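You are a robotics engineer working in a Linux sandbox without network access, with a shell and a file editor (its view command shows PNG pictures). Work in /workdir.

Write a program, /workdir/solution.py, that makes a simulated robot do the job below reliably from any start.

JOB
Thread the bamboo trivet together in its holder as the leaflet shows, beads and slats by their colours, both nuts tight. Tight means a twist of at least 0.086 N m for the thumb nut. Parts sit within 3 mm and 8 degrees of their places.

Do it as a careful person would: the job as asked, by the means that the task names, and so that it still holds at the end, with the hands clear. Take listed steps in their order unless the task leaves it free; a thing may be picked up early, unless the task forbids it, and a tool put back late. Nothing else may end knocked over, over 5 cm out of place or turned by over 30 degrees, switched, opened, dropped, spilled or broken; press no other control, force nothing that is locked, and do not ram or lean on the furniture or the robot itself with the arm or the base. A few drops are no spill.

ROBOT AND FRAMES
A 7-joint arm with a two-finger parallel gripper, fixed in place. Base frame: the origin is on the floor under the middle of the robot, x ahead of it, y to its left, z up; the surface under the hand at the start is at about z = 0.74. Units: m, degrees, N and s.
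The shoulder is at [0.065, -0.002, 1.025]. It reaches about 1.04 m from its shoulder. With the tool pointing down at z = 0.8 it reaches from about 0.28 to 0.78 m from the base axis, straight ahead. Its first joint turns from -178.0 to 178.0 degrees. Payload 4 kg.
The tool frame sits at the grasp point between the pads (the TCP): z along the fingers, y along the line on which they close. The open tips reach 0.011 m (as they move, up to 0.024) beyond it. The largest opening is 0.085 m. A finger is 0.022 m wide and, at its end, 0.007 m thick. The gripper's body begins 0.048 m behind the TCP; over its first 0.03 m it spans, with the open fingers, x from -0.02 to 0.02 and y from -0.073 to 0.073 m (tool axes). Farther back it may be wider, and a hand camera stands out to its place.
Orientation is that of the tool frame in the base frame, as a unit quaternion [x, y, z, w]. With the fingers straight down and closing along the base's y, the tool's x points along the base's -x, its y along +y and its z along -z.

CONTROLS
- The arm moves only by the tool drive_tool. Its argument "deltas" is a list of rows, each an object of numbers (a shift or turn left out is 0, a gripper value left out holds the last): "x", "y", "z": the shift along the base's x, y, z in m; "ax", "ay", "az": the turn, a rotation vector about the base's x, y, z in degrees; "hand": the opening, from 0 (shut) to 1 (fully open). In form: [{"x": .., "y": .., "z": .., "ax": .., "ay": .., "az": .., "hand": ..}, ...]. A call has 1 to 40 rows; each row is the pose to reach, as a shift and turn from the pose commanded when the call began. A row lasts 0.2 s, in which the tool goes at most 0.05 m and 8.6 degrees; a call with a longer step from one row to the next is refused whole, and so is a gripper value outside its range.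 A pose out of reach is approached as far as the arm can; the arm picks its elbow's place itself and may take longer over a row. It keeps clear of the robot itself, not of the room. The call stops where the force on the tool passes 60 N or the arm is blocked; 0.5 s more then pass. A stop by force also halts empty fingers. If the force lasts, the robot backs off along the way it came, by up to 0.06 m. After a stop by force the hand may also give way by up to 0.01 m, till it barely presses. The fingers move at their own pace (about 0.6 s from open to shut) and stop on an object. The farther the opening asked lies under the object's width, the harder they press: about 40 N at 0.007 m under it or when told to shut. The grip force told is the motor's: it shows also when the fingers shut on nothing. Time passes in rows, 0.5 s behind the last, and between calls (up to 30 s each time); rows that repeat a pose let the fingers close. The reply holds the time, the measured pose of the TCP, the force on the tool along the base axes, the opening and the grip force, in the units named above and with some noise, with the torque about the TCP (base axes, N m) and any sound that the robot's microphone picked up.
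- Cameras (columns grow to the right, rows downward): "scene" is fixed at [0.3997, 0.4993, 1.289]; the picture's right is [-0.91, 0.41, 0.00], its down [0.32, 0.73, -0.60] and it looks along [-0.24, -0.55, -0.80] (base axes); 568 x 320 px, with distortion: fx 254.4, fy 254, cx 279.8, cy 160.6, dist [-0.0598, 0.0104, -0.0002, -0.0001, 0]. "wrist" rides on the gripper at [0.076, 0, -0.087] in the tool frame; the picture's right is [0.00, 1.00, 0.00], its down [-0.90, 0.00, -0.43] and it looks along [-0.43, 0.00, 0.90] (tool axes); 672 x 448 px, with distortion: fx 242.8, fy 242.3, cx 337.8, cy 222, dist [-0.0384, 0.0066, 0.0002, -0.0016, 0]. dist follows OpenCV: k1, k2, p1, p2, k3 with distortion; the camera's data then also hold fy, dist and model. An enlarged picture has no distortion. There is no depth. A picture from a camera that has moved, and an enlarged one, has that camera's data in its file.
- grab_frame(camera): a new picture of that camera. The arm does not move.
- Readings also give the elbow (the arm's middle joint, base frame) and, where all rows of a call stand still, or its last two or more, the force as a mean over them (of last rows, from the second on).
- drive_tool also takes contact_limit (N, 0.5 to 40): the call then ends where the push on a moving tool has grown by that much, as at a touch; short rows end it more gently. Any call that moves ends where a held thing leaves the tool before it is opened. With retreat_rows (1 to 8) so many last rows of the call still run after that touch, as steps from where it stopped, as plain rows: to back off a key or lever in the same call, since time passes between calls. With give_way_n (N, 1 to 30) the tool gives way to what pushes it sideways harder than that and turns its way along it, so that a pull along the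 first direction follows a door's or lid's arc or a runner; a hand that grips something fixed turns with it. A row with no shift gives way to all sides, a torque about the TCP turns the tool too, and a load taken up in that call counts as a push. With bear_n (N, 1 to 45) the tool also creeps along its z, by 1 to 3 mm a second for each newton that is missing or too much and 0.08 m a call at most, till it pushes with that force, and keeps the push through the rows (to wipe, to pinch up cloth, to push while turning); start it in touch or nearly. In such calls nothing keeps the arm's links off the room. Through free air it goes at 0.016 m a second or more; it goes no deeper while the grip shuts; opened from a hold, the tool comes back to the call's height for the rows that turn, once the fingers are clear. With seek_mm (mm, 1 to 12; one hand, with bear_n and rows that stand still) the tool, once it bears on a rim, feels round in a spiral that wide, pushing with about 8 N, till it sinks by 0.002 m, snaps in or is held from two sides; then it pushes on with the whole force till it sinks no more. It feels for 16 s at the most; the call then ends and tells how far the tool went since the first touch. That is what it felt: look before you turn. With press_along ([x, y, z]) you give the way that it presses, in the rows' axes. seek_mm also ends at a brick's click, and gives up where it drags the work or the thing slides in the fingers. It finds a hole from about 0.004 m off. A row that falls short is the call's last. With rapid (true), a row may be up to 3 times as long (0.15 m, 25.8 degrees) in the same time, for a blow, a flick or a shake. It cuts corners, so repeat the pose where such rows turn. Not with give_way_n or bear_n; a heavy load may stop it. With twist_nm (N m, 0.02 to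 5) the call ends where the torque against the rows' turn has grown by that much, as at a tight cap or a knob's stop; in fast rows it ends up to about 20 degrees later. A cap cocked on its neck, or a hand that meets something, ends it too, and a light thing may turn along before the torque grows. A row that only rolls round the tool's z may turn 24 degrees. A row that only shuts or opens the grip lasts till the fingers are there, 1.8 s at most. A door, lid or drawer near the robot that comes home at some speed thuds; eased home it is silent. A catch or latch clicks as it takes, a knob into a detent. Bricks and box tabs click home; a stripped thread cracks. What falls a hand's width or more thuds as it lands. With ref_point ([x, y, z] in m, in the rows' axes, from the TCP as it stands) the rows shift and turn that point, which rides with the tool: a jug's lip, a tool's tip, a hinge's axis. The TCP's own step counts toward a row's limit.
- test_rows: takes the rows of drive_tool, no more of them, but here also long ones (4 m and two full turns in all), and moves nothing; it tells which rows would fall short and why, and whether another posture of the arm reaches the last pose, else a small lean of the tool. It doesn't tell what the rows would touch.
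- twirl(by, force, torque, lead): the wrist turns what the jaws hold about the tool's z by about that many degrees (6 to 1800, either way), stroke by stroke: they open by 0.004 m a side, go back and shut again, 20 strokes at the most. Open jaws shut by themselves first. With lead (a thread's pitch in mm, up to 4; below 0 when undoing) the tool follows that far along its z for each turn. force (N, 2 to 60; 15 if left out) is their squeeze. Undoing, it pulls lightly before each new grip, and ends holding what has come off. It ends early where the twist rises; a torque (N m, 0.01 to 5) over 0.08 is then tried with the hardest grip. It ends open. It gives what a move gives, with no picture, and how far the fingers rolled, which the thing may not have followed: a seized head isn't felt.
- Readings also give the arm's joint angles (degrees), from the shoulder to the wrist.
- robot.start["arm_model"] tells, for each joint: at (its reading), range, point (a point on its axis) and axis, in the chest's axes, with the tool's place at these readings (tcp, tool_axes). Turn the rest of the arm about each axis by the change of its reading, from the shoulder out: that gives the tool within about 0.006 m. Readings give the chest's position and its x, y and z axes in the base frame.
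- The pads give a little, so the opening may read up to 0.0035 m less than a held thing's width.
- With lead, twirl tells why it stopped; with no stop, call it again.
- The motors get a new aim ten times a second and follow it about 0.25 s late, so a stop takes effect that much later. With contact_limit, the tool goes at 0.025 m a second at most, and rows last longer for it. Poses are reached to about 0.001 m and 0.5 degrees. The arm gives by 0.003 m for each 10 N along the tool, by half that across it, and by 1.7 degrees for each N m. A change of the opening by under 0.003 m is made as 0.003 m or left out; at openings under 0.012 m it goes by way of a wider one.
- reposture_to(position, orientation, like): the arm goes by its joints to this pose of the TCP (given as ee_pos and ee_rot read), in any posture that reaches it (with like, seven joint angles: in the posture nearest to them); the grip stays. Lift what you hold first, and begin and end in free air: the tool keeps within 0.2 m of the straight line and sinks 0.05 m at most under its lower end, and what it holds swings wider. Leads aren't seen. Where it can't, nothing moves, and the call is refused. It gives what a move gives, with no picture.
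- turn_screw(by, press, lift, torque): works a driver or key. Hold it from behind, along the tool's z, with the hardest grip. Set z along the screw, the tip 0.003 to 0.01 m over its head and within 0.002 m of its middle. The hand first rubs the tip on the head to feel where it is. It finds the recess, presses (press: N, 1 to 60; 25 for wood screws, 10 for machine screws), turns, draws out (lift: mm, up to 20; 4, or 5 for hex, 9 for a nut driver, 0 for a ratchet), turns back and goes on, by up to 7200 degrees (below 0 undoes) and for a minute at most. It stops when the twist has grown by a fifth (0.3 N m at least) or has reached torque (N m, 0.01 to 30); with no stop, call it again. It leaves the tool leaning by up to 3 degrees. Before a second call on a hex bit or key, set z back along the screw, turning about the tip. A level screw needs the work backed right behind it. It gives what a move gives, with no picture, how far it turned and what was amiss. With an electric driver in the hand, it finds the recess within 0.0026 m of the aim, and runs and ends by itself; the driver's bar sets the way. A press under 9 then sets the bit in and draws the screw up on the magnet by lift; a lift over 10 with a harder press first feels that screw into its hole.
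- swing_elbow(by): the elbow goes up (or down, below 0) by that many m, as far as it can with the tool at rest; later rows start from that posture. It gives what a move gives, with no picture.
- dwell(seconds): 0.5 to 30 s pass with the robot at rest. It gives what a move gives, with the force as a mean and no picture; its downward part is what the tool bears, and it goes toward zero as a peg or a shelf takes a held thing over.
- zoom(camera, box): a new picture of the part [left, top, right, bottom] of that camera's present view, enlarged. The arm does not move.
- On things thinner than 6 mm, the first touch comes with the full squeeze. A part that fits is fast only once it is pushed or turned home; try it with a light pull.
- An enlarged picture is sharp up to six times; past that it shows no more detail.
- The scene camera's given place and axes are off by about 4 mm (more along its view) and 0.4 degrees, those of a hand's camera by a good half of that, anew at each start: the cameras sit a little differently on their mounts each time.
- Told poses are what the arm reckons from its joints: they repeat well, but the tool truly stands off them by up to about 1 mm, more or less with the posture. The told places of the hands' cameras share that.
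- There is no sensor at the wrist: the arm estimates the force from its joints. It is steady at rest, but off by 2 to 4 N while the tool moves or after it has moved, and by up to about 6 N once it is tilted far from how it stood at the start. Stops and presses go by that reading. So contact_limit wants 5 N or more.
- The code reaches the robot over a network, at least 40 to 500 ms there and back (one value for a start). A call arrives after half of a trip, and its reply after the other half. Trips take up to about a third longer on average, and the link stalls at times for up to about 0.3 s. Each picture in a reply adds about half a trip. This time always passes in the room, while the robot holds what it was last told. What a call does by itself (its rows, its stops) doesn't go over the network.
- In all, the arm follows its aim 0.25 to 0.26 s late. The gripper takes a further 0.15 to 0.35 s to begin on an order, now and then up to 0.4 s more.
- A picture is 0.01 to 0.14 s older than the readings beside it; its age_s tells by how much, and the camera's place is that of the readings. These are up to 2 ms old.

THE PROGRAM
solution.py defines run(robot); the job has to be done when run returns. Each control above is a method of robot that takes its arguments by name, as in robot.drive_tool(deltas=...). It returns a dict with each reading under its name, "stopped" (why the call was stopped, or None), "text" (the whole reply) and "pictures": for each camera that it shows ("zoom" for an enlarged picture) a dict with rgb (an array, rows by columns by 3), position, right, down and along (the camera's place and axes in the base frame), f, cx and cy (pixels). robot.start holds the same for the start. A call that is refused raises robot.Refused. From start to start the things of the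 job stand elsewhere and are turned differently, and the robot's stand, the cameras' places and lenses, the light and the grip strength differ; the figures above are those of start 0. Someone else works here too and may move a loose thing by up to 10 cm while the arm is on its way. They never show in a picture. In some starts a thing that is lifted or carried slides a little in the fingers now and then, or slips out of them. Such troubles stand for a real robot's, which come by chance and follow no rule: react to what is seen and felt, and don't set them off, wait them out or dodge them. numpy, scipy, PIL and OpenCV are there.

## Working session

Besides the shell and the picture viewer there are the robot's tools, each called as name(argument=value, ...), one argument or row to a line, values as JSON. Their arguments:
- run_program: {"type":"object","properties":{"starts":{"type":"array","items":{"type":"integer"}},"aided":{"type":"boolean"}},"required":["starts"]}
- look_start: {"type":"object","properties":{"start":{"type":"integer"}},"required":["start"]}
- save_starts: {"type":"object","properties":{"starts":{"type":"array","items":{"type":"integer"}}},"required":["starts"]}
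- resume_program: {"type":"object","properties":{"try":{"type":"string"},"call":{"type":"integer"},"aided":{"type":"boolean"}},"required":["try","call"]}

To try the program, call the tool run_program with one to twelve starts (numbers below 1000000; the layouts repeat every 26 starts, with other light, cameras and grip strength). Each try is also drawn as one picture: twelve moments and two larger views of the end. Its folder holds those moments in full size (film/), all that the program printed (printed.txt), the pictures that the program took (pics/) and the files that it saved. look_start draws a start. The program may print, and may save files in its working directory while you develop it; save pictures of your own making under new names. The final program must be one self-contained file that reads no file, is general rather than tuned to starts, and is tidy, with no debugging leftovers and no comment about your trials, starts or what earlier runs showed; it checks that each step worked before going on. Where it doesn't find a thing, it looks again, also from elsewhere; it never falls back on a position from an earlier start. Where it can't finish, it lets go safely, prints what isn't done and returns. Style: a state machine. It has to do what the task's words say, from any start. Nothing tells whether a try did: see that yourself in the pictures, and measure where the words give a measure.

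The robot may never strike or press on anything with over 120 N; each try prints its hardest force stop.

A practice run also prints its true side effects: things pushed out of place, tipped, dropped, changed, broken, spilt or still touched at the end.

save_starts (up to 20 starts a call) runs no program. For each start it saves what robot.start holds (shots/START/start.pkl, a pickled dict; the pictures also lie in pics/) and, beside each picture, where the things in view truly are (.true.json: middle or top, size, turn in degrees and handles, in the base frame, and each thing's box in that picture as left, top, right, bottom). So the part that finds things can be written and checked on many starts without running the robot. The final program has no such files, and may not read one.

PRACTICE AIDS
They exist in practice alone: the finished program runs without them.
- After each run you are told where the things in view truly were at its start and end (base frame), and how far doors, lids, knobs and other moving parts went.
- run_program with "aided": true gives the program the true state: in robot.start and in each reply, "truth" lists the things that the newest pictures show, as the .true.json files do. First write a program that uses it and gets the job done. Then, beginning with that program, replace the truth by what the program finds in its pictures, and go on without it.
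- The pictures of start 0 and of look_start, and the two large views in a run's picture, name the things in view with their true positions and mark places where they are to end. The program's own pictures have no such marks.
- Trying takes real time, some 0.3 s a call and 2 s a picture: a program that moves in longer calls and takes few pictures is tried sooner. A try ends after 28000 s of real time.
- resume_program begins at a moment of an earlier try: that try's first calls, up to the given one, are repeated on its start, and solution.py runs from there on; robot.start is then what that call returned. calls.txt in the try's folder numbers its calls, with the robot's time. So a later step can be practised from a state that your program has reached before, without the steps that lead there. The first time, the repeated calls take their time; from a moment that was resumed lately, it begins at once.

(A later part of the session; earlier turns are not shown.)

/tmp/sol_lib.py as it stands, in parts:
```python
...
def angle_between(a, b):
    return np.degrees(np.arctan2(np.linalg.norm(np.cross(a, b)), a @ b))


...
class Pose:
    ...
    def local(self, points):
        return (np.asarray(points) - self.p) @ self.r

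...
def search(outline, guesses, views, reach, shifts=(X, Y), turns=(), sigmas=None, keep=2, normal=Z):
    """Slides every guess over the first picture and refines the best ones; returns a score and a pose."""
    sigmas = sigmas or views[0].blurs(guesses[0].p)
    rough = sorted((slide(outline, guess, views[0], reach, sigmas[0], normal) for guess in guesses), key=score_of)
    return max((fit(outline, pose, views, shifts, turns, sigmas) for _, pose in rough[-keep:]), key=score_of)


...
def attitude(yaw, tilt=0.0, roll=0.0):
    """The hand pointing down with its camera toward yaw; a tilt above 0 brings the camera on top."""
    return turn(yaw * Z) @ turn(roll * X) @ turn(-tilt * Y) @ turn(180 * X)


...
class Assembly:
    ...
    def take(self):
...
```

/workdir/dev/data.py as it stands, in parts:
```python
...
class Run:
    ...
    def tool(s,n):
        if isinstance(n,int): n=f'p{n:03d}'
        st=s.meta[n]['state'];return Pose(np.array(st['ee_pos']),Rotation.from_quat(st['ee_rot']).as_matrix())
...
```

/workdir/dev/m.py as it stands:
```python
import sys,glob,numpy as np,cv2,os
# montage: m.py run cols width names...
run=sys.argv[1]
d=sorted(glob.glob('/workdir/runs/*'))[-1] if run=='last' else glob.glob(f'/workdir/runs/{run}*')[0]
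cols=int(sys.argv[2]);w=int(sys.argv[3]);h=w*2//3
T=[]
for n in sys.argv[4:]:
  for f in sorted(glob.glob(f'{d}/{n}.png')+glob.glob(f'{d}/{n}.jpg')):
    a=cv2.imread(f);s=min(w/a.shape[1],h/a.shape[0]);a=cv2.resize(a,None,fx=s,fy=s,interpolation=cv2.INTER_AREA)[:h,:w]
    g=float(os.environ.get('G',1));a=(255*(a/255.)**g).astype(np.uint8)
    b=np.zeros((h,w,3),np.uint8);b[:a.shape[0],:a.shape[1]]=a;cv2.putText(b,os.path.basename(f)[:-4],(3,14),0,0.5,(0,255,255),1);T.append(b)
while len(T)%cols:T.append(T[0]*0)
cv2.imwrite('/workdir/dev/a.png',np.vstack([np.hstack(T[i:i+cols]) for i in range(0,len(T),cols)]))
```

View /workdir/runs/018_start9/film.png

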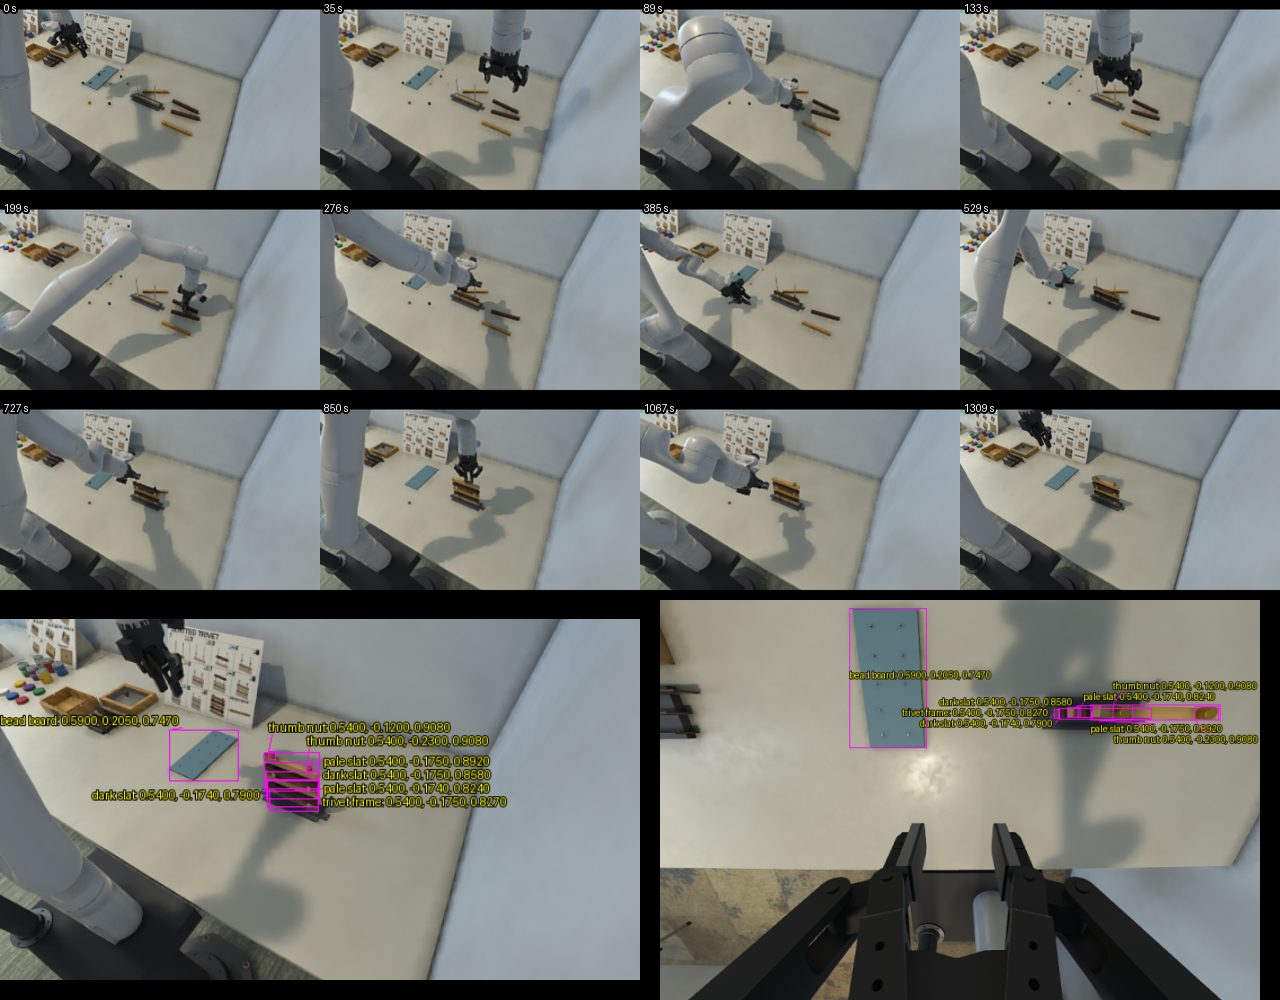

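```bash
cd /workdir/dev; python3 lg.py 018_start9 117 150 130; python3 lg.py 018_start0;  python3 lg.py 018_start6; G=0.6 python3 m.py 018_start9 4 340 p123 p125 p128 p131 p134 p137 p290 p292
```

```text
#117 zoom (black bead [0.647 0.09 0.747] 55.0 0)
close <black bead [647.2 90.0 747.0] t0 h0 s0.77>
STATE TAKE [(black bead -1)]
#118 243.8 drive 2 [639.3 89.2 789.7] [8.8 36.9 -0.0] F [-1.1 0.6 0.5] w 0.0308 0.1
#119 245.8 drive 6 [639.6 89.0 768.1] [8.8 36.9 -0.0] F [0.9 -0.7 1.4] w 0.0308 0.1
#120 247.9 drive 3 [639.7 89.0 768.4] [8.8 37.0 -0.0] F [0.8 -0.5 1.4] w 0.014 29.3
#121 249.6 drive 4 [639.5 88.8 808.5] [8.8 37.0 -0.0] F [0.0 -0.4 -0.4] w 0.014 29.7
STATE ALIGN [(black bead -1)]
#122 253.5 drive 15 [532.3 -228.5 994.3] [0.3 36.8 0.0] F [-0.3 -0.4 0.5] w 0.014 30.1
#123 zoom (black bead [0.54 -0.228 0.973] 47.0 0)
held 0.7588 [-7.3  -0.49 21.17] 3.963
#124 256.1 drive 3 [512.5 -228.5 948.8] [0.2 40.9 -0.1] F [0.2 -1.6 -1.0] w 0.014 29.8
#125 zoom (black bead [0.522 -0.229 0.928] 47.0 4)
rod 0.694 [ 0.36 -1.46  0.  ]
STATE THREAD [(black bead -1)]
#126 258.5 drive 4 [531.7 -229.9 939.7] [0.4 40.9 -0.0] F [-0.5 -1.8 -0.8] w 0.014 30
#127 261.1 drive 9 [533.6 -230.1 924.0] [0.4 41.2 -0.3] F [0.3 -1.0 -0.4] w 0.014 29.9 row 9: TOUCH
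caught 0.8963
#128 zoom (black bead [0.542 -0.23 0.903] 47.0 4)
in hole 0.8287 [0.47 0.4  0.  ]
#129 263.1 drive 2 [532.1 -230.0 926.6] [0.3 40.9 0.1] F [1.0 -0.4 -0.8] w 0.014 30.2
#130 264.8 drive 4 [533.0 -230.3 923.9] [0.3 41.2 -0.1] F [0.5 -1.2 0.3] w 0.014 29.9 row 4: TOUCH
caught 0.8962
#131 zoom (black bead [0.542 -0.23 0.903] 47.0 4)
in hole 0.9075 [0.28 0.33 0.  ]
#132 266.8 drive 2 [532.4 -229.6 926.6] [0.5 41.2 -0.1] F [1.0 -1.1 -0.1] w 0.014 30.2
#133 268.4 drive 4 [533.0 -230.0 924.0] [0.3 41.2 0.1] F [-0.2 -0.5 1.2] w 0.014 29.8 row 4: TOUCH
caught 0.8963
#134 zoom (black bead [0.542 -0.23 0.903] 47.0 4)
in hole 0.9725 [0.09 0.05 0.  ]
#135 270.4 drive 2 [532.8 -229.5 926.8] [0.3 41.2 0.1] F [-0.9 -0.9 0.6] w 0.014 29.9
#136 272.1 drive 5 [533.2 -229.5 924.0] [0.4 40.7 -0.2] F [-0.3 -0.6 0.2] w 0.014 29.9 row 4: TOUCH
caught 0.8962
#137 zoom (black bead [0.542 -0.23 0.903] 47.0 3)
in hole 1.018 [ 0.02 -0.03  0.  ]
#138 274.2 drive 2 [531.9 -229.9 926.4] [-0.1 41.2 0.0] F [0.9 -0.6 0.1] w 0.014 29.7
#139 275.9 drive 4 [532.6 -229.1 923.8] [-0.0 41.4 -0.1] F [-0.7 -0.8 0.2] w 0.014 29.6 row 4: TOUCH
caught 0.8961
#140 zoom (black bead [0.542 -0.229 0.903] 46.0 3)
in hole 0.7691 [ 0.26 -0.45  0.  ]
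#141 277.9 drive 2 [533.2 -229.9 927.2] [-0.2 41.4 -0.2] F [0.1 -0.8 -1.5] w 0.014 29.6
#142 279.7 drive 5 [533.4 -230.0 923.9] [0.2 41.1 -0.2] F [-1.9 -1.8 -0.4] w 0.014 30 row 4: TOUCH
caught 0.8962
#143 zoom (black bead [0.542 -0.23 0.903] 47.0 3)
in hole 0.9097 [0.22 0.43 0.  ]
#144 281.7 drive 2 [532.3 -228.8 927.0] [0.2 40.9 0.3] F [-1.6 -2.1 -1.3] w 0.014 29.4
#145 283.5 drive 5 [532.7 -228.9 923.9] [0.2 40.9 0.3] F [-0.9 -1.7 0.1] w 0.014 29.7 row 4: TOUCH
caught 0.8961
#146 zoom (black bead [0.542 -0.229 0.903] 47.0 3)
in hole 0.8233 [ 0.19 -0.52  0.  ]
#147 285.6 drive 2 [532.5 -229.8 927.1] [0.2 41.0 -0.2] F [0.8 -0.2 -0.4] w 0.014 29.5
#148 287.3 drive 5 [533.0 -230.1 923.8] [0.3 41.0 -0.2] F [-0.6 -0.3 0.2] w 0.014 29.9 row 4: TOUCH
caught 0.896
#149 zoom (black bead [0.542 -0.23 0.903] 47.0 3)
in hole 0.8784 [0.18 0.46 0.  ]
#150 289.3 drive 2 [532.3 -229.1 927.3] [0.2 40.9 0.3] F [0.6 -0.5 -1.1] w 0.014 30.1
MISHAP the black bead catches on the rod
STATE RECOVER [(black bead -1)]

#0 0s cream bead -1: SURVEY@3 !33[6: the held thing left the tool] SURVEY@35 h0.67 s0.62
#79 126s cream bead 1: h0.60 s0.71
#98 165s dark slat 0: h0.70 h0.96xxx s0.84
#130 209s black bead -1: h0.69xx s0.64
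#155 247s black bead 1: h0.74 s0.60
#174 284s pale slat 0: h0.73 h0.95x s0.91
#200 321s cream bead -1: EXAMINE@200 PARK@211 h0.64 SURVEY@221 EXAMINE@243 PARK@254 h0.62 EXAMINE@266 PARK@277 h0.62 EXAMINE@289 PARK@299 h0.66 SURVEY@310 EXAMINE@333 PARK@343 h0.71 h0.69x s0.64
#376 656s cream bead 1: EXAMINE@376 PARK@386 h0.62 h0.72x s0.66
#420 741s dark slat 0: PARK@428 h0.83 h0.67 h0.69 h0.96 s0.84
#460 802s black bead -1: h0.65xxxxxxxx !496[the black bead catches on the rod] h0.68xxxxxxxx !528[the black bead catches on the rod] h0.68xxxxxxxx !560[the black bead catches on the rod] h0.61xxxxxxxx !592[the black bead catches on the rod] h0.67xxxxxxxx !624[the black bead catches on the rod] h0.70xxxxxxxx !656[the black bead catches on the rod] h0.67xxxxxxxx !688[the black bead catches on the rod] h0.66xxxxxxxx !720[the black bead catches on the rod] h0.68xxxxxxxx !752[the black bead catches on the rod] h0.68 s0.61
#767 1113s black bead 1: EXAMINE@767 PARK@778 h0.68 h0.69x !798[the black bead met the rod's tip] h0.72x s0.64
#816 1197s pale slat 0: PARK@823 h0.71 h0.78 h0.77 h0.96x s0.91
#859 1260s thumb nut -1: h0.77 sunkT2.3 r1140F r2040F r2160T r2162T s0.80
#893 1492s thumb nut 1: EXAMINE@893 PARK@904 h0.81 h0.77 sunkT2.699 r1140F r2040F r2184T r2186T s0.79
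#942 1754s :

#0 0s cream bead -1: SURVEY@3 h0.67 s0.62
#45 80s cream bead 1: h0.65 s0.64
#64 116s dark slat 0: !67[the dark slat is no longer where it was] SURVEY@70 PARK@99 h0.81 h0.89 h0.78 h0.91 s0.70
#131 224s black bead -1: h0.65xxxxxxxx !167[the black bead catches on the rod] h0.65xxxxxxxx !199[the black bead catches on the rod] h0.65xxxxxxxx !231[the black bead catches on the rod] h0.65xx s0.55
#252 358s black bead 1: h0.69x !265[the black bead met the rod's tip] h0.72xxxxxxxx !297[the black bead catches on the rod] h0.66xxxxxxxx !329[the black bead catches on the rod] h0.69 s0.59
#345 467s pale slat 0: PARK@352 h0.75 h0.87 h0.77 h0.96x s0.88
#387 531s cream bead -1: h0.65x s0.61
#409 568s cream bead 1: h0.67x s0.61
#432 606s dark slat 0: PARK@440 h0.72 h0.60 h0.69 h0.92 s0.75
#472 669s black bead -1: h0.70xxxxxxxx !509[the black bead catches on the rod] h0.66xxx s0.56
#533 746s black bead 1: h0.64x s0.58
#555 779s pale slat 0: PARK@562 h0.59 h0.62 h0.81 h0.93 s0.86
#595 840s thumb nut -1: h0.78 sunkT3.969 r1130F r2030F r2171T r2173T s0.76
#626 1068s thumb nut 1: h0.83 sunkT2.88 r1130F r2030F r2223T r2225T s0.74
#657 1300s :
```

View /workdir/dev/a.png

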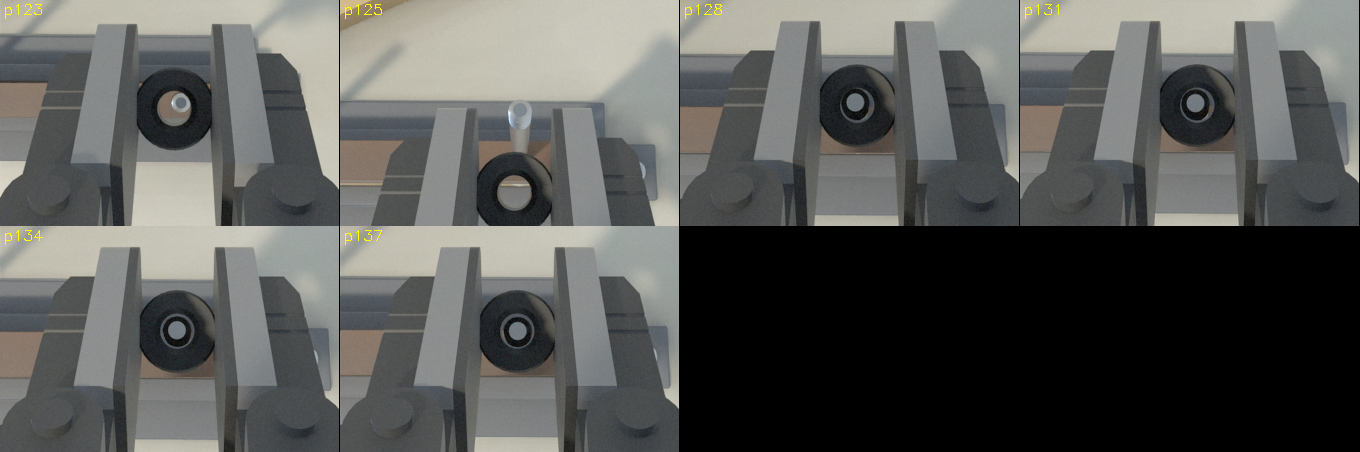

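```bash
cd /workdir/dev; python3 lg.py 018_start17 1290 1310 160; echo; python3 lg.py 018_start0 200 221 150
```

```text
#1290 2766 drive 3 [498.6 -317.3 766.3] [-119.6 0.3 -0.0] F [-0.6 -1.9 1.4] w 0.0143 36
#1291 2768 drive 4 [499.0 -316.4 806.7] [-119.6 0.3 -0.0] F [-0.1 -1.2 1.5] w 0.0143 35.7
STATE ALIGN [(thumb nut 1)]
#1292 2774 drive 25 [581.4 -185.7 993.7] [6.8 -0.3 0.0] F [-1.1 -1.4 1.6] w 0.0143 35.7
#1293 2775 drive 3 [590.3 -171.2 993.9] [20.0 -0.2 0.0] F [-1.7 -0.7 1.1] w 0.0143 36.1
#1294 zoom (thumb nut [0.588 -0.171 0.974] -55.0 0)
held 0.7595 [-2.4  -0.08 19.83] 2.685
#1295 2778 drive 3 [571.7 -152.9 947.5] [20.4 -2.4 -0.2] F [-0.9 -1.2 1.1] w 0.0143 35.6
#1296 zoom (thumb nut [0.569 -0.153 0.928] -55.0 3)
#1297 2780 drive 3 [587.6 -198.0 946.6] [20.1 -3.0 -0.0] F [-1.2 0.7 0.1] w 0.0143 35.9
#1298 zoom (pale slat [0.59 -0.225 0.892] -90.0 0) (thumb nut [0.585 -0.198 0.927] -55.0 3)
rod 0.5955 [0.29 1.51 0.88]
STATE SET_NUT [(thumb nut 1)]
#1299 2783 drive 5 [592.4 -169.1 939.0] [20.1 -2.5 0.1] F [-1.5 -0.9 2.2] w 0.0143 35.7
#1300 2785 drive 6 [593.3 -169.4 932.9] [20.1 -2.5 0.1] F [-0.1 -1.5 6.0] w 0.0143 36.1
sunk False 3.176
MISHAP the nut did not sink onto the rod
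STATE RECOVER [(thumb nut 1)]
#1301 2787 dwell 0 [593.3 -169.4 932.9] [20.1 -2.5 0.1] F [-0.1 -1.5 6.0] w 0.0143 35.7
#1302 2789 drive 6 [593.7 -168.8 969.4] [20.1 -2.8 -0.1] F [0.2 -1.5 -0.9] w 0.0143 35.8
#1303 2790 drive 2 [593.5 -169.2 993.0] [20.1 -2.8 0.0] F [-1.0 -0.5 -0.1] w 0.0143 36.5
STATE ALIGN [(thumb nut 1)]
#1304 2792 drive 3 [593.0 -170.5 993.4] [20.1 -2.8 0.0] F [-1.4 -1.4 -1.4] w 0.0143 35.4
#1305 zoom (pale slat [0.59 -0.226 0.952] -90.0 0) (thumb nut [0.59 -0.171 0.974] -55.0 0)
held 0.7365 [-1.78 -0.22 19.88] 3.833
STATE PARK [(thumb nut 1)]
#1306 zoom (pale slat [0.59 -0.226 0.952] -90.0 0) (thumb nut [0.59 -0.171 0.974] -55.0 0)
held 0.7433 [-1.45 -0.28 19.48] 0.1162
parking <thumb nut [600.0 -46.6 746.5] t0 h-5 s1.00> [-4.94 -6.63 -0.  ]
#1307 2796 drive 6 [603.6 -47.8 993.5] [-4.8 -6.7 0.1] F [-0.4 -1.7 -1.8] w 0.0143 35.5
#1308 2798 drive 6 [618.8 -47.5 919.7] [-4.6 -4.8 -1.7] F [-0.6 0.7 5.7] w 0.0143 35.9 stops so far: 1 the hardest at 89 N row 5: the force on the tool passed i
MISHAP row 5: the force on the tool passed its limit at 89 N (the readings are from after the stop)
STATE RECOVER [(thumb nut 1)]
#1309 2800 dwell 0 [619.0 -47.8 919.7] [-4.9 -4.6 -1.7] F [-1.0 0.9 5.7] w 0.0143 36 stops so far: 1 the hardest at 89 N
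#1310 2802 drive 6 [619.1 -49.2 958.5] [-4.7 -3.9 -1.1] F [-0.6 -2.3 0.1] w 0 28 stops so far: 1 the hardest at 89 N row 6: the held thing left the tool
MISHAP row 6: the held thing left the tool
STATE RECOVER [(thumb nut 1)]

#200 zoom
seat 0.9096 0.8928 [4.1  0.43 0.  ]
STATE CHOOSE [(cream bead -1)]
chosen <cream bead [619.3 64.5 747.0] t1 h138 s0.61> [-41.76  52.    -0.  ] 0.031
STATE EXAMINE [(cream bead -1)]
#201 325.3 drive 11 [483.6 137.5 994.7] [17.9 19.9 -0.2] F [1.3 -1.9 0.4] w 0.0395 0
#202 327.6 drive 5 [484.7 138.4 838.4] [17.9 19.9 -0.2] F [1.5 -0.7 0.0] w 0.0395 0.1
#203 zoom
close <cream bead [619.7 66.0 747.0] t1 h138 s0.52>
STATE APPROACH [(cream bead -1)]
#204 331.8 drive 15 [608.9 76.4 993.6] [-41.7 52.0 0.3] F [1.3 -3.4 -1.5] w 0.0308 0.1
#205 334 repos 0 [608.8 76.0 993.9] [-41.8 52.1 0.1] F [0.7 -4.2 -0.7] w 0.0308 0.1
#206 335.7 drive 6 [608.9 75.6 805.5] [-41.8 52.2 0.1] F [0.9 -2.6 -0.7] w 0.0308 0.1
#207 zoom (cream bead [0.62 0.064 0.746] -132.0 90)
again <cream bead [620.2 64.9 747.0] t1 h138 s0.79>
STATE TAKE [(cream bead -1)]
#208 336.9 drive 2 [609.7 74.5 788.0] [-41.8 52.1 0.1] F [1.8 -2.6 -0.1] w 0.0308 0
#209 338.7 drive 6 [608.9 75.2 765.3] [-42.4 52.0 0.1] F [0.3 -2.7 1.4] w 0.0308 0.1
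#210 340.4 drive 3 [608.9 75.2 765.5] [-42.4 52.0 0.1] F [0.4 -2.7 1.5] w 0.0127 40
#211 341.8 drive 4 [609.8 74.7 806.0] [-42.4 52.0 0.1] F [2.4 -3.7 -0.5] w 0.0127 40.3
STATE PARK [(cream bead -1)]
#212 343.6 drive 6 [609.4 74.8 994.8] [-42.0 51.8 -0.2] F [3.1 -3.7 0.1] w 0.0127 39.8
#213 zoom (cream bead [0.621 0.064 0.976] -132.0 90)
held 0.6365 [-4.59 -1.04 24.15] 9.161
parking <cream bead [600.0 80.0 747.0] t0 h-52 s1.00> [-51.56 -47.16   0.  ]
#214 348.2 drive 17 [533.4 75.4 993.7] [-51.6 -47.1 -0.0] F [0.6 2.1 -1.0] w 0.0127 40
#215 350.2 drive 7 [611.8 63.5 805.5] [-51.7 -47.0 -0.0] F [-0.3 2.0 -0.5] w 0.0127 40.1
#216 352.9 drive 11 [612.0 63.7 765.7] [-51.7 -47.0 -0.0] F [0.3 1.2 -0.2] w 0.0127 39.5
#217 354.5 drive 3 [612.0 63.7 765.7] [-51.7 -47.0 -0.0] F [0.3 1.1 -0.3] w 0.0319 0.1
#218 355.8 drive 4 [612.3 63.6 806.2] [-51.6 -47.1 -0.0] F [0.6 1.6 -2.0] w 0.0319 0.1
STATE CHOOSE [(cream bead -1)]
chosen <cream bead [600.0 80.0 747.0] t0 h-52 s1.00> [ 8.44 37.   -0.  ] 0.031
STATE APPROACH [(cream bead -1)]
#219 360.8 drive 22 [591.9 78.4 994.4] [8.5 36.9 -0.2] F [2.3 -1.7 -0.6] w 0.0319 0.2
#220 362.6 drive 6 [592.1 78.9 807.9] [8.5 36.9 -0.2] F [1.4 -1.3 0.5] w 0.0319 0
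#221 zoom (cream bead [0.588 0.093 0.746] -142.0 90)
close
STATE SURVEY [(cream bead -1)]
```

```bash
cd /workdir/dev; cat > slips.py <<'E'
import sys,glob,re,pickle,numpy as np
for d in sorted(sum((glob.glob(f'/workdir/runs/{a}*') for a in sys.argv[1:]),[])):
    M=pickle.load(open(d+'/data.pkl','rb'));L=open(d+'/log.txt').read().split('\n');takes=0
    for i,l in enumerate(L):
        if l.startswith('STATE'): st=l;takes+='TAKE' in l
        if l.startswith('  #') and 'left the tool' in l:
            n=int(l.split()[0][1:]);kind=re.search(r"'(.*?)'",st)[1]
            before={tuple(t['centre']) for k in M if k[1:].isdigit() and int(k[1:])<n for t in M[k]['truth'] or [] if t['name']==kind}
            after=[(t['centre'],t['tilt']) for k in M if k[1:].isdigit() and n<int(k[1:])<n+26 for t in M[k]['truth'] or [] if t['name']==kind and all(np.abs(np.subtract(b,t['centre'])).max()>.002 for b in before)]
            print(d[-11:],'take',takes,st.split()[1],kind,re.sub(r' F .*? w|q \[.*?\]|stopped in|: the held.*?one',' ',l)[:170],'->',after[-1:])
    print(d[-11:],'takes',takes)
E
python3 slips.py 018
```

```text
/018_start0 take 1 ALIGN cream bead   #33 52.4 drive 14 [723.3, -3.1, 994.3] [1.0, 37.0, 0.0]  0 32.2   heard: thud   row 6  -> [([0.62, 0.064, 0.746], 90)]
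/018_start0 takes 25
018_start17 take 7 ALIGN cream bead   #243 466.3 drive 15 [583.2, -280.8, 993.8] [0.0, 37.1, 0.1]  0 28.9   heard: thud   row 15  -> [([0.659, -0.207, 0.746], 90)]
018_start17 take 16 TAKE dark slat   #487 976.3 drive 4 [573.8, -396.0, 807.8] [-37.7, 0.1, 0.4]  0 28.8     row 4  -> [([0.573, -0.396, 0.75], 0)]
018_start17 take 22 ALIGN thumb nut   #688 1322 drive 14 [590.0, -282.0, 993.3] [20.5, -0.2, 0.2]  0 28.7   heard: thud   row 14  -> [([0.54, -0.158, 0.746], 180)]
018_start17 take 36 PARK thumb nut   #1154 2484 drive 6 [464.9, -175.0, 957.0] [-67.5, 51.8, -0.3]  0 28.9   heard: thud   row 5  -> [([0.488, -0.229, 0.748], 90)]
018_start17 take 41 RECOVER thumb nut   #1310 2802 drive 6 [619.1, -49.2, 958.5] [-4.7, -3.9, -1.1]  0 28   stops so far: 1, the hardest at 89 N   row 6  -> [([0.563, 0.085, 0.748], 90)]
018_start17 take 42 PARK thumb nut   #1346 2874 drive 6 [556.7, 91.7, 918.8] [-60.8, 51.5, 0.1]  0 29   stops so far: 1, the hardest at 89 N   row 4  -> [([0.551, 0.09, 0.746], 180)]
018_start17 take 44 PARK thumb nut   #1407 3006 drive 25 [472.0, 99.5, 994.3] [44.5, -15.2, -0.1]  0 29.1   heard: thud stops so far: 1, the hardest at 89 N   row 6  -> [([0.553, 0.092, 0.746], 180)]
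018_start17 takes 44
/018_start6 takes 18
/018_start9 takes 14
```

```bash
cd /workdir/dev; cat > held.py <<'E'
from data import *
import re
def events(runs):
    """(run, picture no, kind, state, tool at the take, tool now, truth, turns needed, planned part position, first look since the take)"""
    for d in sorted(sum((glob.glob(f'/workdir/runs/{a}*') for a in runs),[])):
        r=Run(d);L=open(d+'/log.txt').read().split('\n');prev=-9
        for i,l in enumerate(L):
            if l.startswith('STATE'): st=l.split()[1];kind=(re.search(r"'(.*?)'",l) or [0,0])[1]
            if l.startswith('chosen'): turns=int(re.search(r' t(\d)',l)[1])
            m=re.match(r'  #(\d+)',l)
            if m: n=int(m[1])
            if st=='APPROACH' and ' zoom' in l: hov=n
            m=re.match(r'  #\d+ \S+ drive 3 (\[.*?\]) (\[.*?\])',l)
            if m and st=='TAKE': take=Pose(np.array(eval(m[1]))/1000,attitude(*eval(m[2])));first=True
            if l.startswith('held') and n>prev+2:
                prev=n;tool=r.tool(n);T=[t for t in r.meta[f'p{n:03d}']['truth'] or [] if t['name']==kind and np.linalg.norm(t['centre']-tool.p)<.07]
                T0=sorted([t for t in r.meta[f'p{hov:03d}']['truth'] or [] if t['name']==kind],key=lambda t:np.linalg.norm(t['centre']-take.p))
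                if T and T0: yield dict(r=r,n=n,kind=kind,st=st,take=take,tool=tool,t=T[0],t0=T0[0],turns=turns,first=first,line=l)
                first=False
if __name__=='__main__':
    k=0
    for e in events(sys.argv[1:]):
        g0,g=e['take'].local(e['t0']['centre'])*1000,e['tool'].local(e['t']['centre'])*1000
        exp=angle_between(e['tool'].r@e['take'].r.T@Z,Z);k+=1
        dt=abs(e['t']['tilt']-e['t0']['tilt'])-exp
        if np.abs((g-g0)[[0,2]]).max()>1.3 or abs(dt)>1.2: print(e['r'].n,e['n'],e['kind'],e['st'],e['first'],g0.round(1),(g-g0).round(1),'tilt',e['t0']['tilt'],e['t']['tilt'],round(exp,1),e['line'])
    print(k)
E
python3 held.py 018
```

```text
0 164 black bead ALIGN True [-7.   0.6 21.7] [-0.3 -0.2 -2.5] tilt 0 1 0.1 held 0.7437 [-6.9   0.15 20.07] 0.3162
0 183 pale slat ALIGN True [ 2.1  0.3 17.7] [-0.7  0.5  1.8] tilt 0 0 0.3 held 0.7308 [ 0.87 -0.96 20.73] 0.9472
0 430 dark slat PARK True [-2.2  2.1 23.1] [-0.9 -2.1 -0.9] tilt 0 9 0.5 held 0.8289 [-4.87 -1.44 29.38] 3.472
0 446 dark slat ALIGN True [-0.7  1.3 17.4] [ 1.4 -1.2  0.1] tilt 0 1 0.6 held 0.6911 [-1.08 -1.01 18.76] 0.6687
0 565 black bead ALIGN False [-7.1  0.4 21.3] [ 0.1  0.4 -2.1] tilt 0 4 5.0 held 0.6095 [-6.61  0.05 19.85] 1.272
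0 597 black bead ALIGN False [-7.1  0.4 21.3] [ 0.1 -0.1 -2.2] tilt 0 2 3.5 held 0.6692 [-6.81  0.25 19.59] 0.391
0 629 black bead ALIGN False [-7.1  0.4 21.3] [-0.   0.8 -2.5] tilt 0 3 3.7 held 0.7021 [-6.37  0.39 19.49] 1.379
0 661 black bead ALIGN False [-7.1  0.4 21.3] [ 0.3  0.  -1.9] tilt 0 4 5.2 held 0.6663 [-6.91  0.71 19.81] 0.1887
0 693 black bead ALIGN False [-7.1  0.4 21.3] [ 0.6  0.3 -2.2] tilt 0 4 5.2 held 0.6608 [-6.59  0.02 19.55] 1.345
0 725 black bead ALIGN False [-7.1  0.4 21.3] [ 0.2  0.4 -2.2] tilt 0 2 3.7 held 0.6756 [-5.78  0.15 19.73] 5.122
0 757 black bead ALIGN False [-7.1  0.4 21.3] [ 0.1  0.2 -1.9] tilt 0 3 1.5 held 0.6841 [-6.23  0.69 19.5 ] 4.256
0 841 pale slat ALIGN True [-0.4  1.2 16.4] [ 1.8 -0.9 -0.1] tilt 0 0 0.4 held 0.7697 [ 0.35 -0.93 17.25] 0.5304
17 362 cream bead PARK False [-9.2 -2.1 21.4] [ 1.7  0.9 -0.4] tilt 90 151 60.6 held 0.7197 [-9.62  0.11 23.  ] 6.892
17 365 cream bead PARK False [-9.2 -2.1 21.4] [ 1.5  1.3 -0.4] tilt 90 156 66.0 held 0.8332 [-9.84  0.19 24.36] 8.851
17 431 cream bead PARK False [-9.1 -1.  20.9] [1.8 0.4 0.2] tilt 90 26 64.6 held 0.8666 [-8.69  0.11 23.16] 0.2354
17 825 thumb nut PARK True [-6.2 -0.1 21.6] [-1.5  0.1  0.4] tilt 90 90 0.3 held 0.83 [-3.14 -0.08 19.14] 1.094
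17 1305 thumb nut ALIGN False [-2.4 -1.4 20.3] [ 0.4  0.9 -0.8] tilt 0 0 3.1 held 0.7365 [-1.78 -0.22 19.88] 3.833
17 1385 thumb nut PARK True [-6.3 -1.4 23.4] [-4.4  1.8  0. ] tilt 90 7 0.2 held 0.7136 [-13.35   1.81  26.08] 11.2
17 1406 thumb nut PARK True [ 4.3 -0.8 23.8] [5.4 0.6 3.7] tilt 90 12 0.4 held 0.5324 [ 9.46 -0.35 29.29] 20.01
6 442 dark slat PARK True [-7.2  1.8 21.3] [ 0.7 -2.3 -0.4] tilt 0 9 0.0 held 0.7191 [-7.56 -1.02 27.15] 1.137
6 635 thumb nut ALIGN True [-0.7 -0.4 20.3] [ 0.3  0.4 -1.4] tilt 0 0 0.1 held 0.8302 [ 0.1   0.31 18.77] 2.614
9 188 black bead ALIGN False [-7.   0.1 21.5] [ 0.9  0.3 -0.4] tilt 0 2 4.5 held 0.8055 [-6.63  0.09 21.19] 1.13
124
```

```bash
cd /workdir/dev; cat > parks.py <<'E'
import sys,glob,re,pickle,numpy as np
for d in sorted(sum((glob.glob(f'/workdir/runs/{a}*') for a in sys.argv[1:]),[])):
    M=pickle.load(open(d+'/data.pkl','rb'));L=open(d+'/log.txt').read().split('\n');held=''
    for i,l in enumerate(L):
        m=re.match(r'  #(\d+)',l)
        if m: n=int(m[1])
        if l.startswith('STATE'): st=l
        if l.startswith('chosen'): ch=l
        if l.startswith('held'): held=l
        if 'APPROACH' in st and ' zoom' in l: hov=n
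        if 'TAKE' in st and 'drive 3' in l: take=[eval(x) for x in re.findall(r'\[.*?\]',l)[:2]]
        if l.startswith('parking'):
            kind=re.search(r"'(.*?)'",st)[1];p=np.array(eval(re.search(r'\[.*?\]',l)[0]))/1000
            def near(k,p): return sorted([t for t in M[k]['truth'] or [] if t['name']==kind],key=lambda t:np.linalg.norm(t['centre']-p))[:1]
            a=[t for k in M if k[1:].isdigit() and n<int(k[1:])<n+34 for t in near(k,p)][:1];b=near(f'p{hov:03d}',np.array(take[0])/1000)
            print(d[-7:],n,kind[:5],'tilt',b and b[0]['tilt'],'take',take[1][1],'yawerr',b and round((take[1][0]-b[0]['yaw']+45)%90-45),held[5:],'plan',re.search(r' (t\d)',l)[1],l.split('>')[1],'->',a and (((a[0]['centre']-p)*1000).round()[:2],a[0]['tilt']))
E
python3 parks.py 018 | tr -s ' '
```

```text
_start0 213 cream tilt 90 take 52.0 yawerr 0 0.6365 [-4.59 -1.04 24.15] 9.161 plan t0 [-51.56 -47.16 0. ] -> (array([-12., 13.]), 90)
_start0 256 cream tilt 90 take 52.0 yawerr -1 0.6168 [-9.18 0.46 28.67] 9.479 plan t0 [-79.9 -47.48 0. ] -> (array([3., 8.]), 90)
_start0 279 cream tilt 90 take 52.0 yawerr -1 0.6196 [-8.72 0.64 28.33] 9.645 plan t0 [-79.9 -47.64 -0. ] -> (array([-4., -2.]), 90)
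_start0 301 cream tilt 90 take 51.8 yawerr 0 0.6633 [-4.63 -1.04 22.64] 6.166 plan t0 [100.1 -44.17 -0. ] -> (array([ 5., -19.]), 90)
_start0 345 cream tilt 90 take 52.0 yawerr 0 0.7062 [-5.25 -1.05 24.15] 3.502 plan t0 [ 71.53 -41.5 -0. ] -> (array([-2., -8.]), 180)
_start0 388 cream tilt 90 take 51.9 yawerr 1 0.6182 [-6.15 -1.53 24.03] 0.02731 plan t0 [100.1 -38.03 -0. ] -> (array([ 4., -1.]), 0)
_start0 432 dark tilt 0 take 20.1 yawerr 0 0.6669 [-4.85 -1.26 28.93] 3.237 plan t0 [-39.21 16.76 -0. ] -> (array([-5., -4.]), 0)
_start0 780 black tilt 90 take 51.9 yawerr 0 0.6812 [-4.54 -0.33 22.47] 0.4275 plan t0 [ 93.28 -38.43 -0. ] -> (array([ 3., -3.]), 180)
_start0 827 pale tilt 0 take 20.0 yawerr 0 0.7794 [-3.98 -0.04 20.44] 0.8231 plan t0 [ 1.52 20.82 0. ] -> (array([-1., -1.]), 0)
_start0 906 thumb tilt 90 take 52.0 yawerr 0 0.8098 [-4.15 0.82 20.62] 0.2782 plan t0 [ 13.43 -38.28 -0. ] -> (array([-2., 3.]), 0)
start17 279 cream tilt 90 take 52.1 yawerr 1 0.658 [-7.52 0.8 30.7 ] 15.4 plan t0 [-84.83 -53.4 0. ] -> (array([-16., 12.]), 0)
start17 341 cream tilt 90 take 0.1 yawerr 0 0.8868 [ 0.45 -0.13 19.53] 7.109e-15 plan t1 [-17.73 -10.41 -0. ] -> (array([-1., 3.]), 90)
start17 358 cream tilt 90 take 52.0 yawerr 0 0.7661 [-5.53 1.24 22.06] 4.884 plan t0 [ 74.41 -42.88 -0. ] -> (array([ -84., -108.]), 0)
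start17 362 cream tilt 90 take 52.0 yawerr 0 0.7197 [-9.62 0.11 23. ] 6.892 plan t0 [ 74.41 -35.99 -0. ] -> (array([ -84., -108.]), 0)
start17 365 cream tilt 90 take 52.0 yawerr 0 0.8332 [-9.84 0.19 24.36] 8.851 plan t0 [ 76.59 -44.84 0. ] -> (array([-17., -6.]), 90)
start17 410 cream tilt 90 take -0.0 yawerr -1 0.5314 [-1.34 -0.23 22.37] 1.601 plan t1 [76.59 -1.6 -0. ] -> (array([-1., 2.]), 90)
start17 427 cream tilt 90 take 52.0 yawerr 0 0.7259 [-4.99 1.03 21.28] 4.439 plan t0 [ 78.81 -42.44 0. ] -> (array([-11., 5.]), 26)
start17 431 cream tilt 90 take 52.0 yawerr 0 0.8666 [-8.69 0.11 23.16] 0.2354 plan t0 [ 78.81 -42.2 0. ] -> (array([1., 8.]), 0)
start17 476 dark tilt 0 take 10.1 yawerr 1 0.7446 [-2. 1.58 23.04] 4.12 plan t0 [-37.6 5.88 0.01] -> (array([0., 3.]), 0)
start17 652 pale tilt 0 take 19.8 yawerr 0 0.6757 [-5.15 1.29 24.44] 4.206 plan t0 [-79.1 15.79 0.02] -> (array([2., 2.]), 0)
start17 758 thumb tilt 180 take 51.7 yawerr 11 0.8819 [-8.49 -0.36 29.01] 12.5 plan t1 [-82.57 -50.5 11.69] -> (array([-7., 16.]), 180)
start17 778 thumb tilt 180 take 51.9 yawerr 6 0.8845 [-7.69 1.52 29.63] 17.23 plan t1 [-83.05 -55.23 29.93] -> (array([-48., 49.]), 90)
start17 825 thumb tilt 90 take 52.0 yawerr 0 0.83 [-3.14 -0.08 19.14] 1.094 plan t0 [ 42.68 -39.09 -0. ] -> (array([-16., -13.]), 90)
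start17 868 thumb tilt 90 take 52.0 yawerr 1 0.7469 [-9.77 -0.68 29.94] 12.31 plan t0 [ 38.12 -50.31 -0. ] -> (array([-8., -7.]), 90)
start17 911 thumb tilt 90 take 51.8 yawerr 0 0.7388 [-9.2 -0.66 29.58] 12.31 plan t0 [ 34.82 -50.31 -0. ] -> (array([-9., -7.]), 90)
start17 954 thumb tilt 90 take 52.0 yawerr 1 0.7384 [-9.28 -0.7 28.85] 10.87 plan t0 [-58.31 -48.87 -0. ] -> (array([-10., 5.]), 90)
start17 996 thumb tilt 90 take -0.2 yawerr 1 0.7996 [-0.06 0.68 18.07] 1.33 plan t1 [31.69 -1.33 -0. ] -> (array([ 0., -0.]), 90)
start17 1013 thumb tilt 90 take 51.9 yawerr 1 0.7557 [-7.83 -0.24 27.83] 10.98 plan t0 [-61.26 -48.98 -0. ] -> (array([-8., 11.]), 90)
start17 1055 thumb tilt 90 take -0.1 yawerr 1 0.8108 [-0.2 1.05 18.48] 1.148 plan t1 [28.74 -1.15 -0. ] -> (array([ 2., -3.]), 90)
start17 1072 thumb tilt 90 take 52.0 yawerr 0 0.7277 [-10.36 -0.69 28.97] 11.42 plan t0 [-94.04 -49.42 -0. ] -> (array([ 5., 11.]), 90)
start17 1092 thumb tilt 90 take 51.9 yawerr 1 0.7443 [-8.71 1.96 28.46] 10.36 plan t0 [-89.6 -48.36 0. ] -> (array([ 7., 12.]), 90)
start17 1135 thumb tilt 90 take 52.1 yawerr 0 0.7574 [-8.37 2.08 27.98] 10.4 plan t0 [-85.35 -48.4 -0. ] -> (array([-3., 11.]), 90)
start17 1192 thumb tilt 90 take -0.0 yawerr 0 0.7306 [-6.29 1.13 24.67] 6.057 plan t1 [-119.27 6.06 0. ] -> (array([-12., -23.]), 180)
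start17 1213 thumb tilt 180 take 52.0 yawerr -5 0.9164 [-6.81 1.54 28.17] 19.01 plan t1 [-96.36 -57.01 27.5 ] -> (array([ 38., -47.]), 90)
start17 1258 thumb tilt 90 take 37.0 yawerr 0 0.9746 [-5.1 0.46 24.16] 3.214e-15 plan t1 [-36.16 34.18 -0. ] -> (array([-1., 2.]), 90)
start17 1275 thumb tilt 90 take 51.9 yawerr 0 0.7821 [-2.94 0.17 18.74] 0.8799 plan t0 [-96.16 -38.88 -0. ] -> (array([1., 6.]), 0)
start17 1306 thumb tilt 0 take 0.3 yawerr -15 0.7433 [-1.45 -0.28 19.48] 0.1162 plan t0 [-4.94 -6.63 -0. ] -> (array([-37., 132.]), 90)
start17 1385 thumb tilt 90 take 52.1 yawerr -1 0.7136 [-13.35 1.81 26.08] 11.2 plan t0 [ 70.69 -49.2 0. ] -> (array([-1., 5.]), 90)
start17 1406 thumb tilt 90 take -38.1 yawerr 2 0.5324 [ 9.46 -0.35 29.29] 20.01 plan t0 [-46.02 72.01 -0. ] -> (array([ 78., -11.]), 180)
_start6 103 dark tilt 0 take 10.0 yawerr 0 0.8855 [-1.68 -0. 18.56] 0.0814 plan t0 [-83.61 10.08 -0. ] -> (array([0., 1.]), 0)
_start6 356 pale tilt 0 take 10.2 yawerr 0 0.8655 [-2.2 -1.34 18.48] 0.161 plan t0 [-43.73 10.16 -0. ] -> (array([-1., -1.]), 0)
_start6 444 dark tilt 0 take 36.9 yawerr 0 0.5975 [-7.44 -0.98 24.41] 1.055 plan t0 [-10.75 35.94 -0.01] -> (array([-2., 1.]), 0)
_start6 566 pale tilt 0 take 52.0 yawerr 1 0.6238 [-6.17 -0.25 20.44] 0.2112 plan t0 [-10.75 51.79 0. ] -> (array([-2., 1.]), 0)
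```

```bash
cd /workdir/dev; python3 lg.py 018_start17 356 371 230 | grep -v zoom | sed 's/F \[[^]]*\] //'; python3 lg.py 018_start17 426 434 230 | grep -v zoom| sed 's/F \[[^]]*\] //'; python3 -c "
import pickle,glob
s=pickle.load(open(glob.glob('/workdir/shots/*/start.pkl')[0],'rb'));print(s['arm_model']);print(s.keys())"; grep -h -o "fell short.*\|short.*" ../runs/018*/log.txt | cut -c1-60 | sort | uniq -c | sort -rn | head; grep -c repos ../runs/018*/log.txt
```

```text
#356 699.7 drive 4 [676.1 -182.4 806.1] [-108.0 52.0 0.1] w 0.0132 36.2 q [14 78 37 40 12 83 -110]
STATE PARK [(cream bead 1)]
#357 701.9 drive 6 [675.7 -182.7 994.8] [-108.0 51.9 0.1] w 0.0132 35.4 q [12 65 39 30 15 98 -97]
held 0.7661 [-5.53  1.24 22.06] 4.884
parking <cream bead [675.0 -171.6 747.0] t0 h-106 s1.00> [ 74.41 -42.88  -0.  ]
#359 708.2 drive 25 [677.6 -163.7 993.5] [8.9 -8.6 -0.0] w 0.0132 35.6 q [-13 66 -3 3 7 118 23] out of reach approached as far as the arm can: row 21 (row 21: joint 4 6 at its end (1 is at the shoulder); short by 0
#360 709.3 drive 8 [677.5 -163.4 993.5] [9.2 -8.6 0.0] w 0.0132 36.2 q [-13 66 -3 3 7 117 23] out of reach approached as far as the arm can: row 1 (row 1: joint 4 6 at its end (1 is at the shoulder); short by 0.0
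MISHAP it found no way there; nothing moved
STATE RECOVER [(cream bead 1)]
#361 711.6 dwell 0 [677.6 -163.5 993.6] [9.2 -8.6 0.0] w 0.0132 35.9 q [-13 66 -3 3 7 117 23]
STATE PARK [(cream bead 1)]
held 0.7197 [-9.62  0.11 23.  ] 6.892
parking <cream bead [675.0 -171.6 747.0] t0 h74 s1.00> [ 74.41 -35.99  -0.  ]
#363 714.8 drive 13 [660.9 -156.8 993.5] [22.2 -14.0 -0.4] w 0.0132 36.1 q [-10 64 9 10 0 117 37] out of reach approached as far as the arm can: row 4 (row 4: joint 6 at its end (1 is at the shoulder); short by 0.
MISHAP it found no way there; nothing moved
STATE RECOVER [(cream bead 1)]
#364 717 dwell 0 [660.9 -156.9 993.5] [22.2 -14.0 -0.4] w 0.0132 35.4 q [-10 64 9 10 0 117 37]
STATE PARK [(cream bead 1)]
held 0.8332 [-9.84  0.19 24.36] 8.851
parking <cream bead [675.0 -146.6 747.0] t0 h-103 s1.00> [ 76.59 -44.84   0.  ]
#366 720.1 drive 11 [648.7 -146.2 993.4] [34.4 -20.5 -0.5] w 0.0132 35.6 q [-5 62 17 15 0 116 49] out of reach approached as far as the arm can: row 4 (row 4: joint 6 at its end (1 is at the shoulder); short by 0.
#367 723.4 repos 0 [679.9 -123.2 993.9] [76.6 -44.8 -0.0] w 0.0132 35.7 q [17 61 36 35 12 96 82]
#368 725.5 drive 6 [680.7 -123.2 805.9] [76.6 -44.8 -0.0] w 0.0132 35.7 q [19 72 35 47 9 78 70]
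#369 728.5 drive 11 [680.4 -122.9 766.3] [76.6 -44.8 -0.0] w 0.0132 35.5 q [18 76 34 46 9 76 68]
#370 730.5 drive 3 [680.4 -122.9 766.5] [76.6 -44.8 -0.0] w 0.0319 0 q [18 76 34 46 9 76 68]
#371 732.1 drive 4 [680.7 -123.2 806.5] [76.6 -44.8 -0.0] w 0.0319 0 q [18 72 34 47 10 78 70]
STATE CHOOSE [(cream bead 1)]
chosen <cream bead [675.0 -146.6 747.0] t0 h-103 s1.00> [-73.41  37.    -0.  ] 0.031
STATE APPROACH [(cream bead 1)]
#426 849.8 drive 6 [675.8 -134.8 994.7] [-104.2 52.1 0.1] w 0.0129 35.5 q [17 63 34 36 20 97 -100]
held 0.7259 [-4.99  1.03 21.28] 4.439
parking <cream bead [675.0 -121.6 747.0] t0 h79 s1.00> [ 78.81 -42.44   0.  ]
#428 856.5 drive 25 [675.6 -114.0 994.0] [19.8 -11.7 -0.1] w 0.0129 36.1 q [-7 64 5 7 1 117 30] out of reach approached as far as the arm can: row 22 (row 22: joint 6 at its end (1 is at the shoulder); short by 0.
#429 857.6 drive 8 [675.1 -112.9 993.1] [21.8 -12.6 -0.9] w 0.0129 36.4 q [-6 64 6 8 1 117 32] out of reach approached as far as the arm can: row 1 (row 1: joint 6 at its end (1 is at the shoulder); short by 0.00
MISHAP it found no way there; nothing moved
STATE RECOVER [(cream bead 1)]
#430 859.9 dwell 0 [675.0 -113.0 993.0] [21.8 -12.6 -0.9] w 0.0129 35.8 q [-6 64 6 8 1 117 32]
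STATE PARK [(cream bead 1)]
held 0.8666 [-8.69  0.11 23.16] 0.2354
parking <cream bead [675.0 -121.6 747.0] t0 h79 s1.00> [ 78.81 -42.2    0.  ]
#432 863 drive 12 [659.4 -108.2 994.2] [36.2 -19.8 -0.8] w 0.0129 36 q [-1 63 16 13 0 117 47] out of reach approached as far as the arm can: row 4 (row 4: joint 6 at its end (1 is at the shoulder); short by 0.003 
#433 866.2 repos 0 [678.9 -99.9 994.0] [78.9 -42.4 0.1] w 0.0129 35.6 q [20 59 41 38 7 94 84]
#434 868.4 drive 6 [679.3 -99.6 806.2] [78.9 -42.3 0.1] w 0.0129 36 q [22 71 39 51 4 75 73]
{'at': [-45.57, 14.27, 0.17, 82.76, -0.03, 82.98, -134.26], 'range': [[-175.0, 175.0], [-126.0, 126.0], [-175.0, 175.0], [2.0, 145.0], [-175.0, 175.0], [-117.0, 117.0], [-175.0, 175.0]], 'point': [[0.06, 0.0, -0.1284], [0.0562, -0.0038, 0.0], [0.0879, -0.0453, 0.2039], [0.1288, -0.0778, 0.4078], [0.2777, -0.2216, 0.3823], [0.3512, -0.2967, 0.3693], [0.3513, -0.2966, 0.2018]], 'axis': [[0.0, 0.0, 1.0], [0.7141, 0.7, 0.0], [-0.1726, 0.176, -0.9691], [0.7162, 0.6979, -0.0007], [-0.6926, 0.7108, 0.1224], [0.7162, 0.6979, -0.0002], [0.0002, 0.0001, 1.0]], 'slides': [False, False, False, False, False, False, False], 'tcp': [0.3513, -0.2966, 0.0598], 'tool_axes': [[-1.0, 0.0001, 0.0002], [0.0001, 1.0, -0.0001], [-0.0002, -0.0001, -1.0]]}
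dict_keys(['stopped', 'text', 'clock', 'ee_pos', 'ee_rot', 'wrist_force', 'torque', 'grip_width', 'grip_force', 'joint angles', 'elbow', 'chest position', 'chest axes', 'pictures', 'arm_model'])
      4 short by 0.001 m and 6.0 degrees)
      2 short by 0.003 m and 3.0 degrees)
      2 short by 0.002 m and 7.0 degrees)
      2 short by 0.001 m and 5.0 degrees)
      1 short by 0.006 m and 7.0 degrees)
      1 short by 0.003 m and 5.0 degrees)
      1 short by 0.002 m and 4.0 degrees)
      1 short by 0.001 m and 4.0 degrees)
../runs/018_start0/log.txt:18
../runs/018_start17/log.txt:27
../runs/018_start6/log.txt:9
../runs/018_start9/log.txt:7
```

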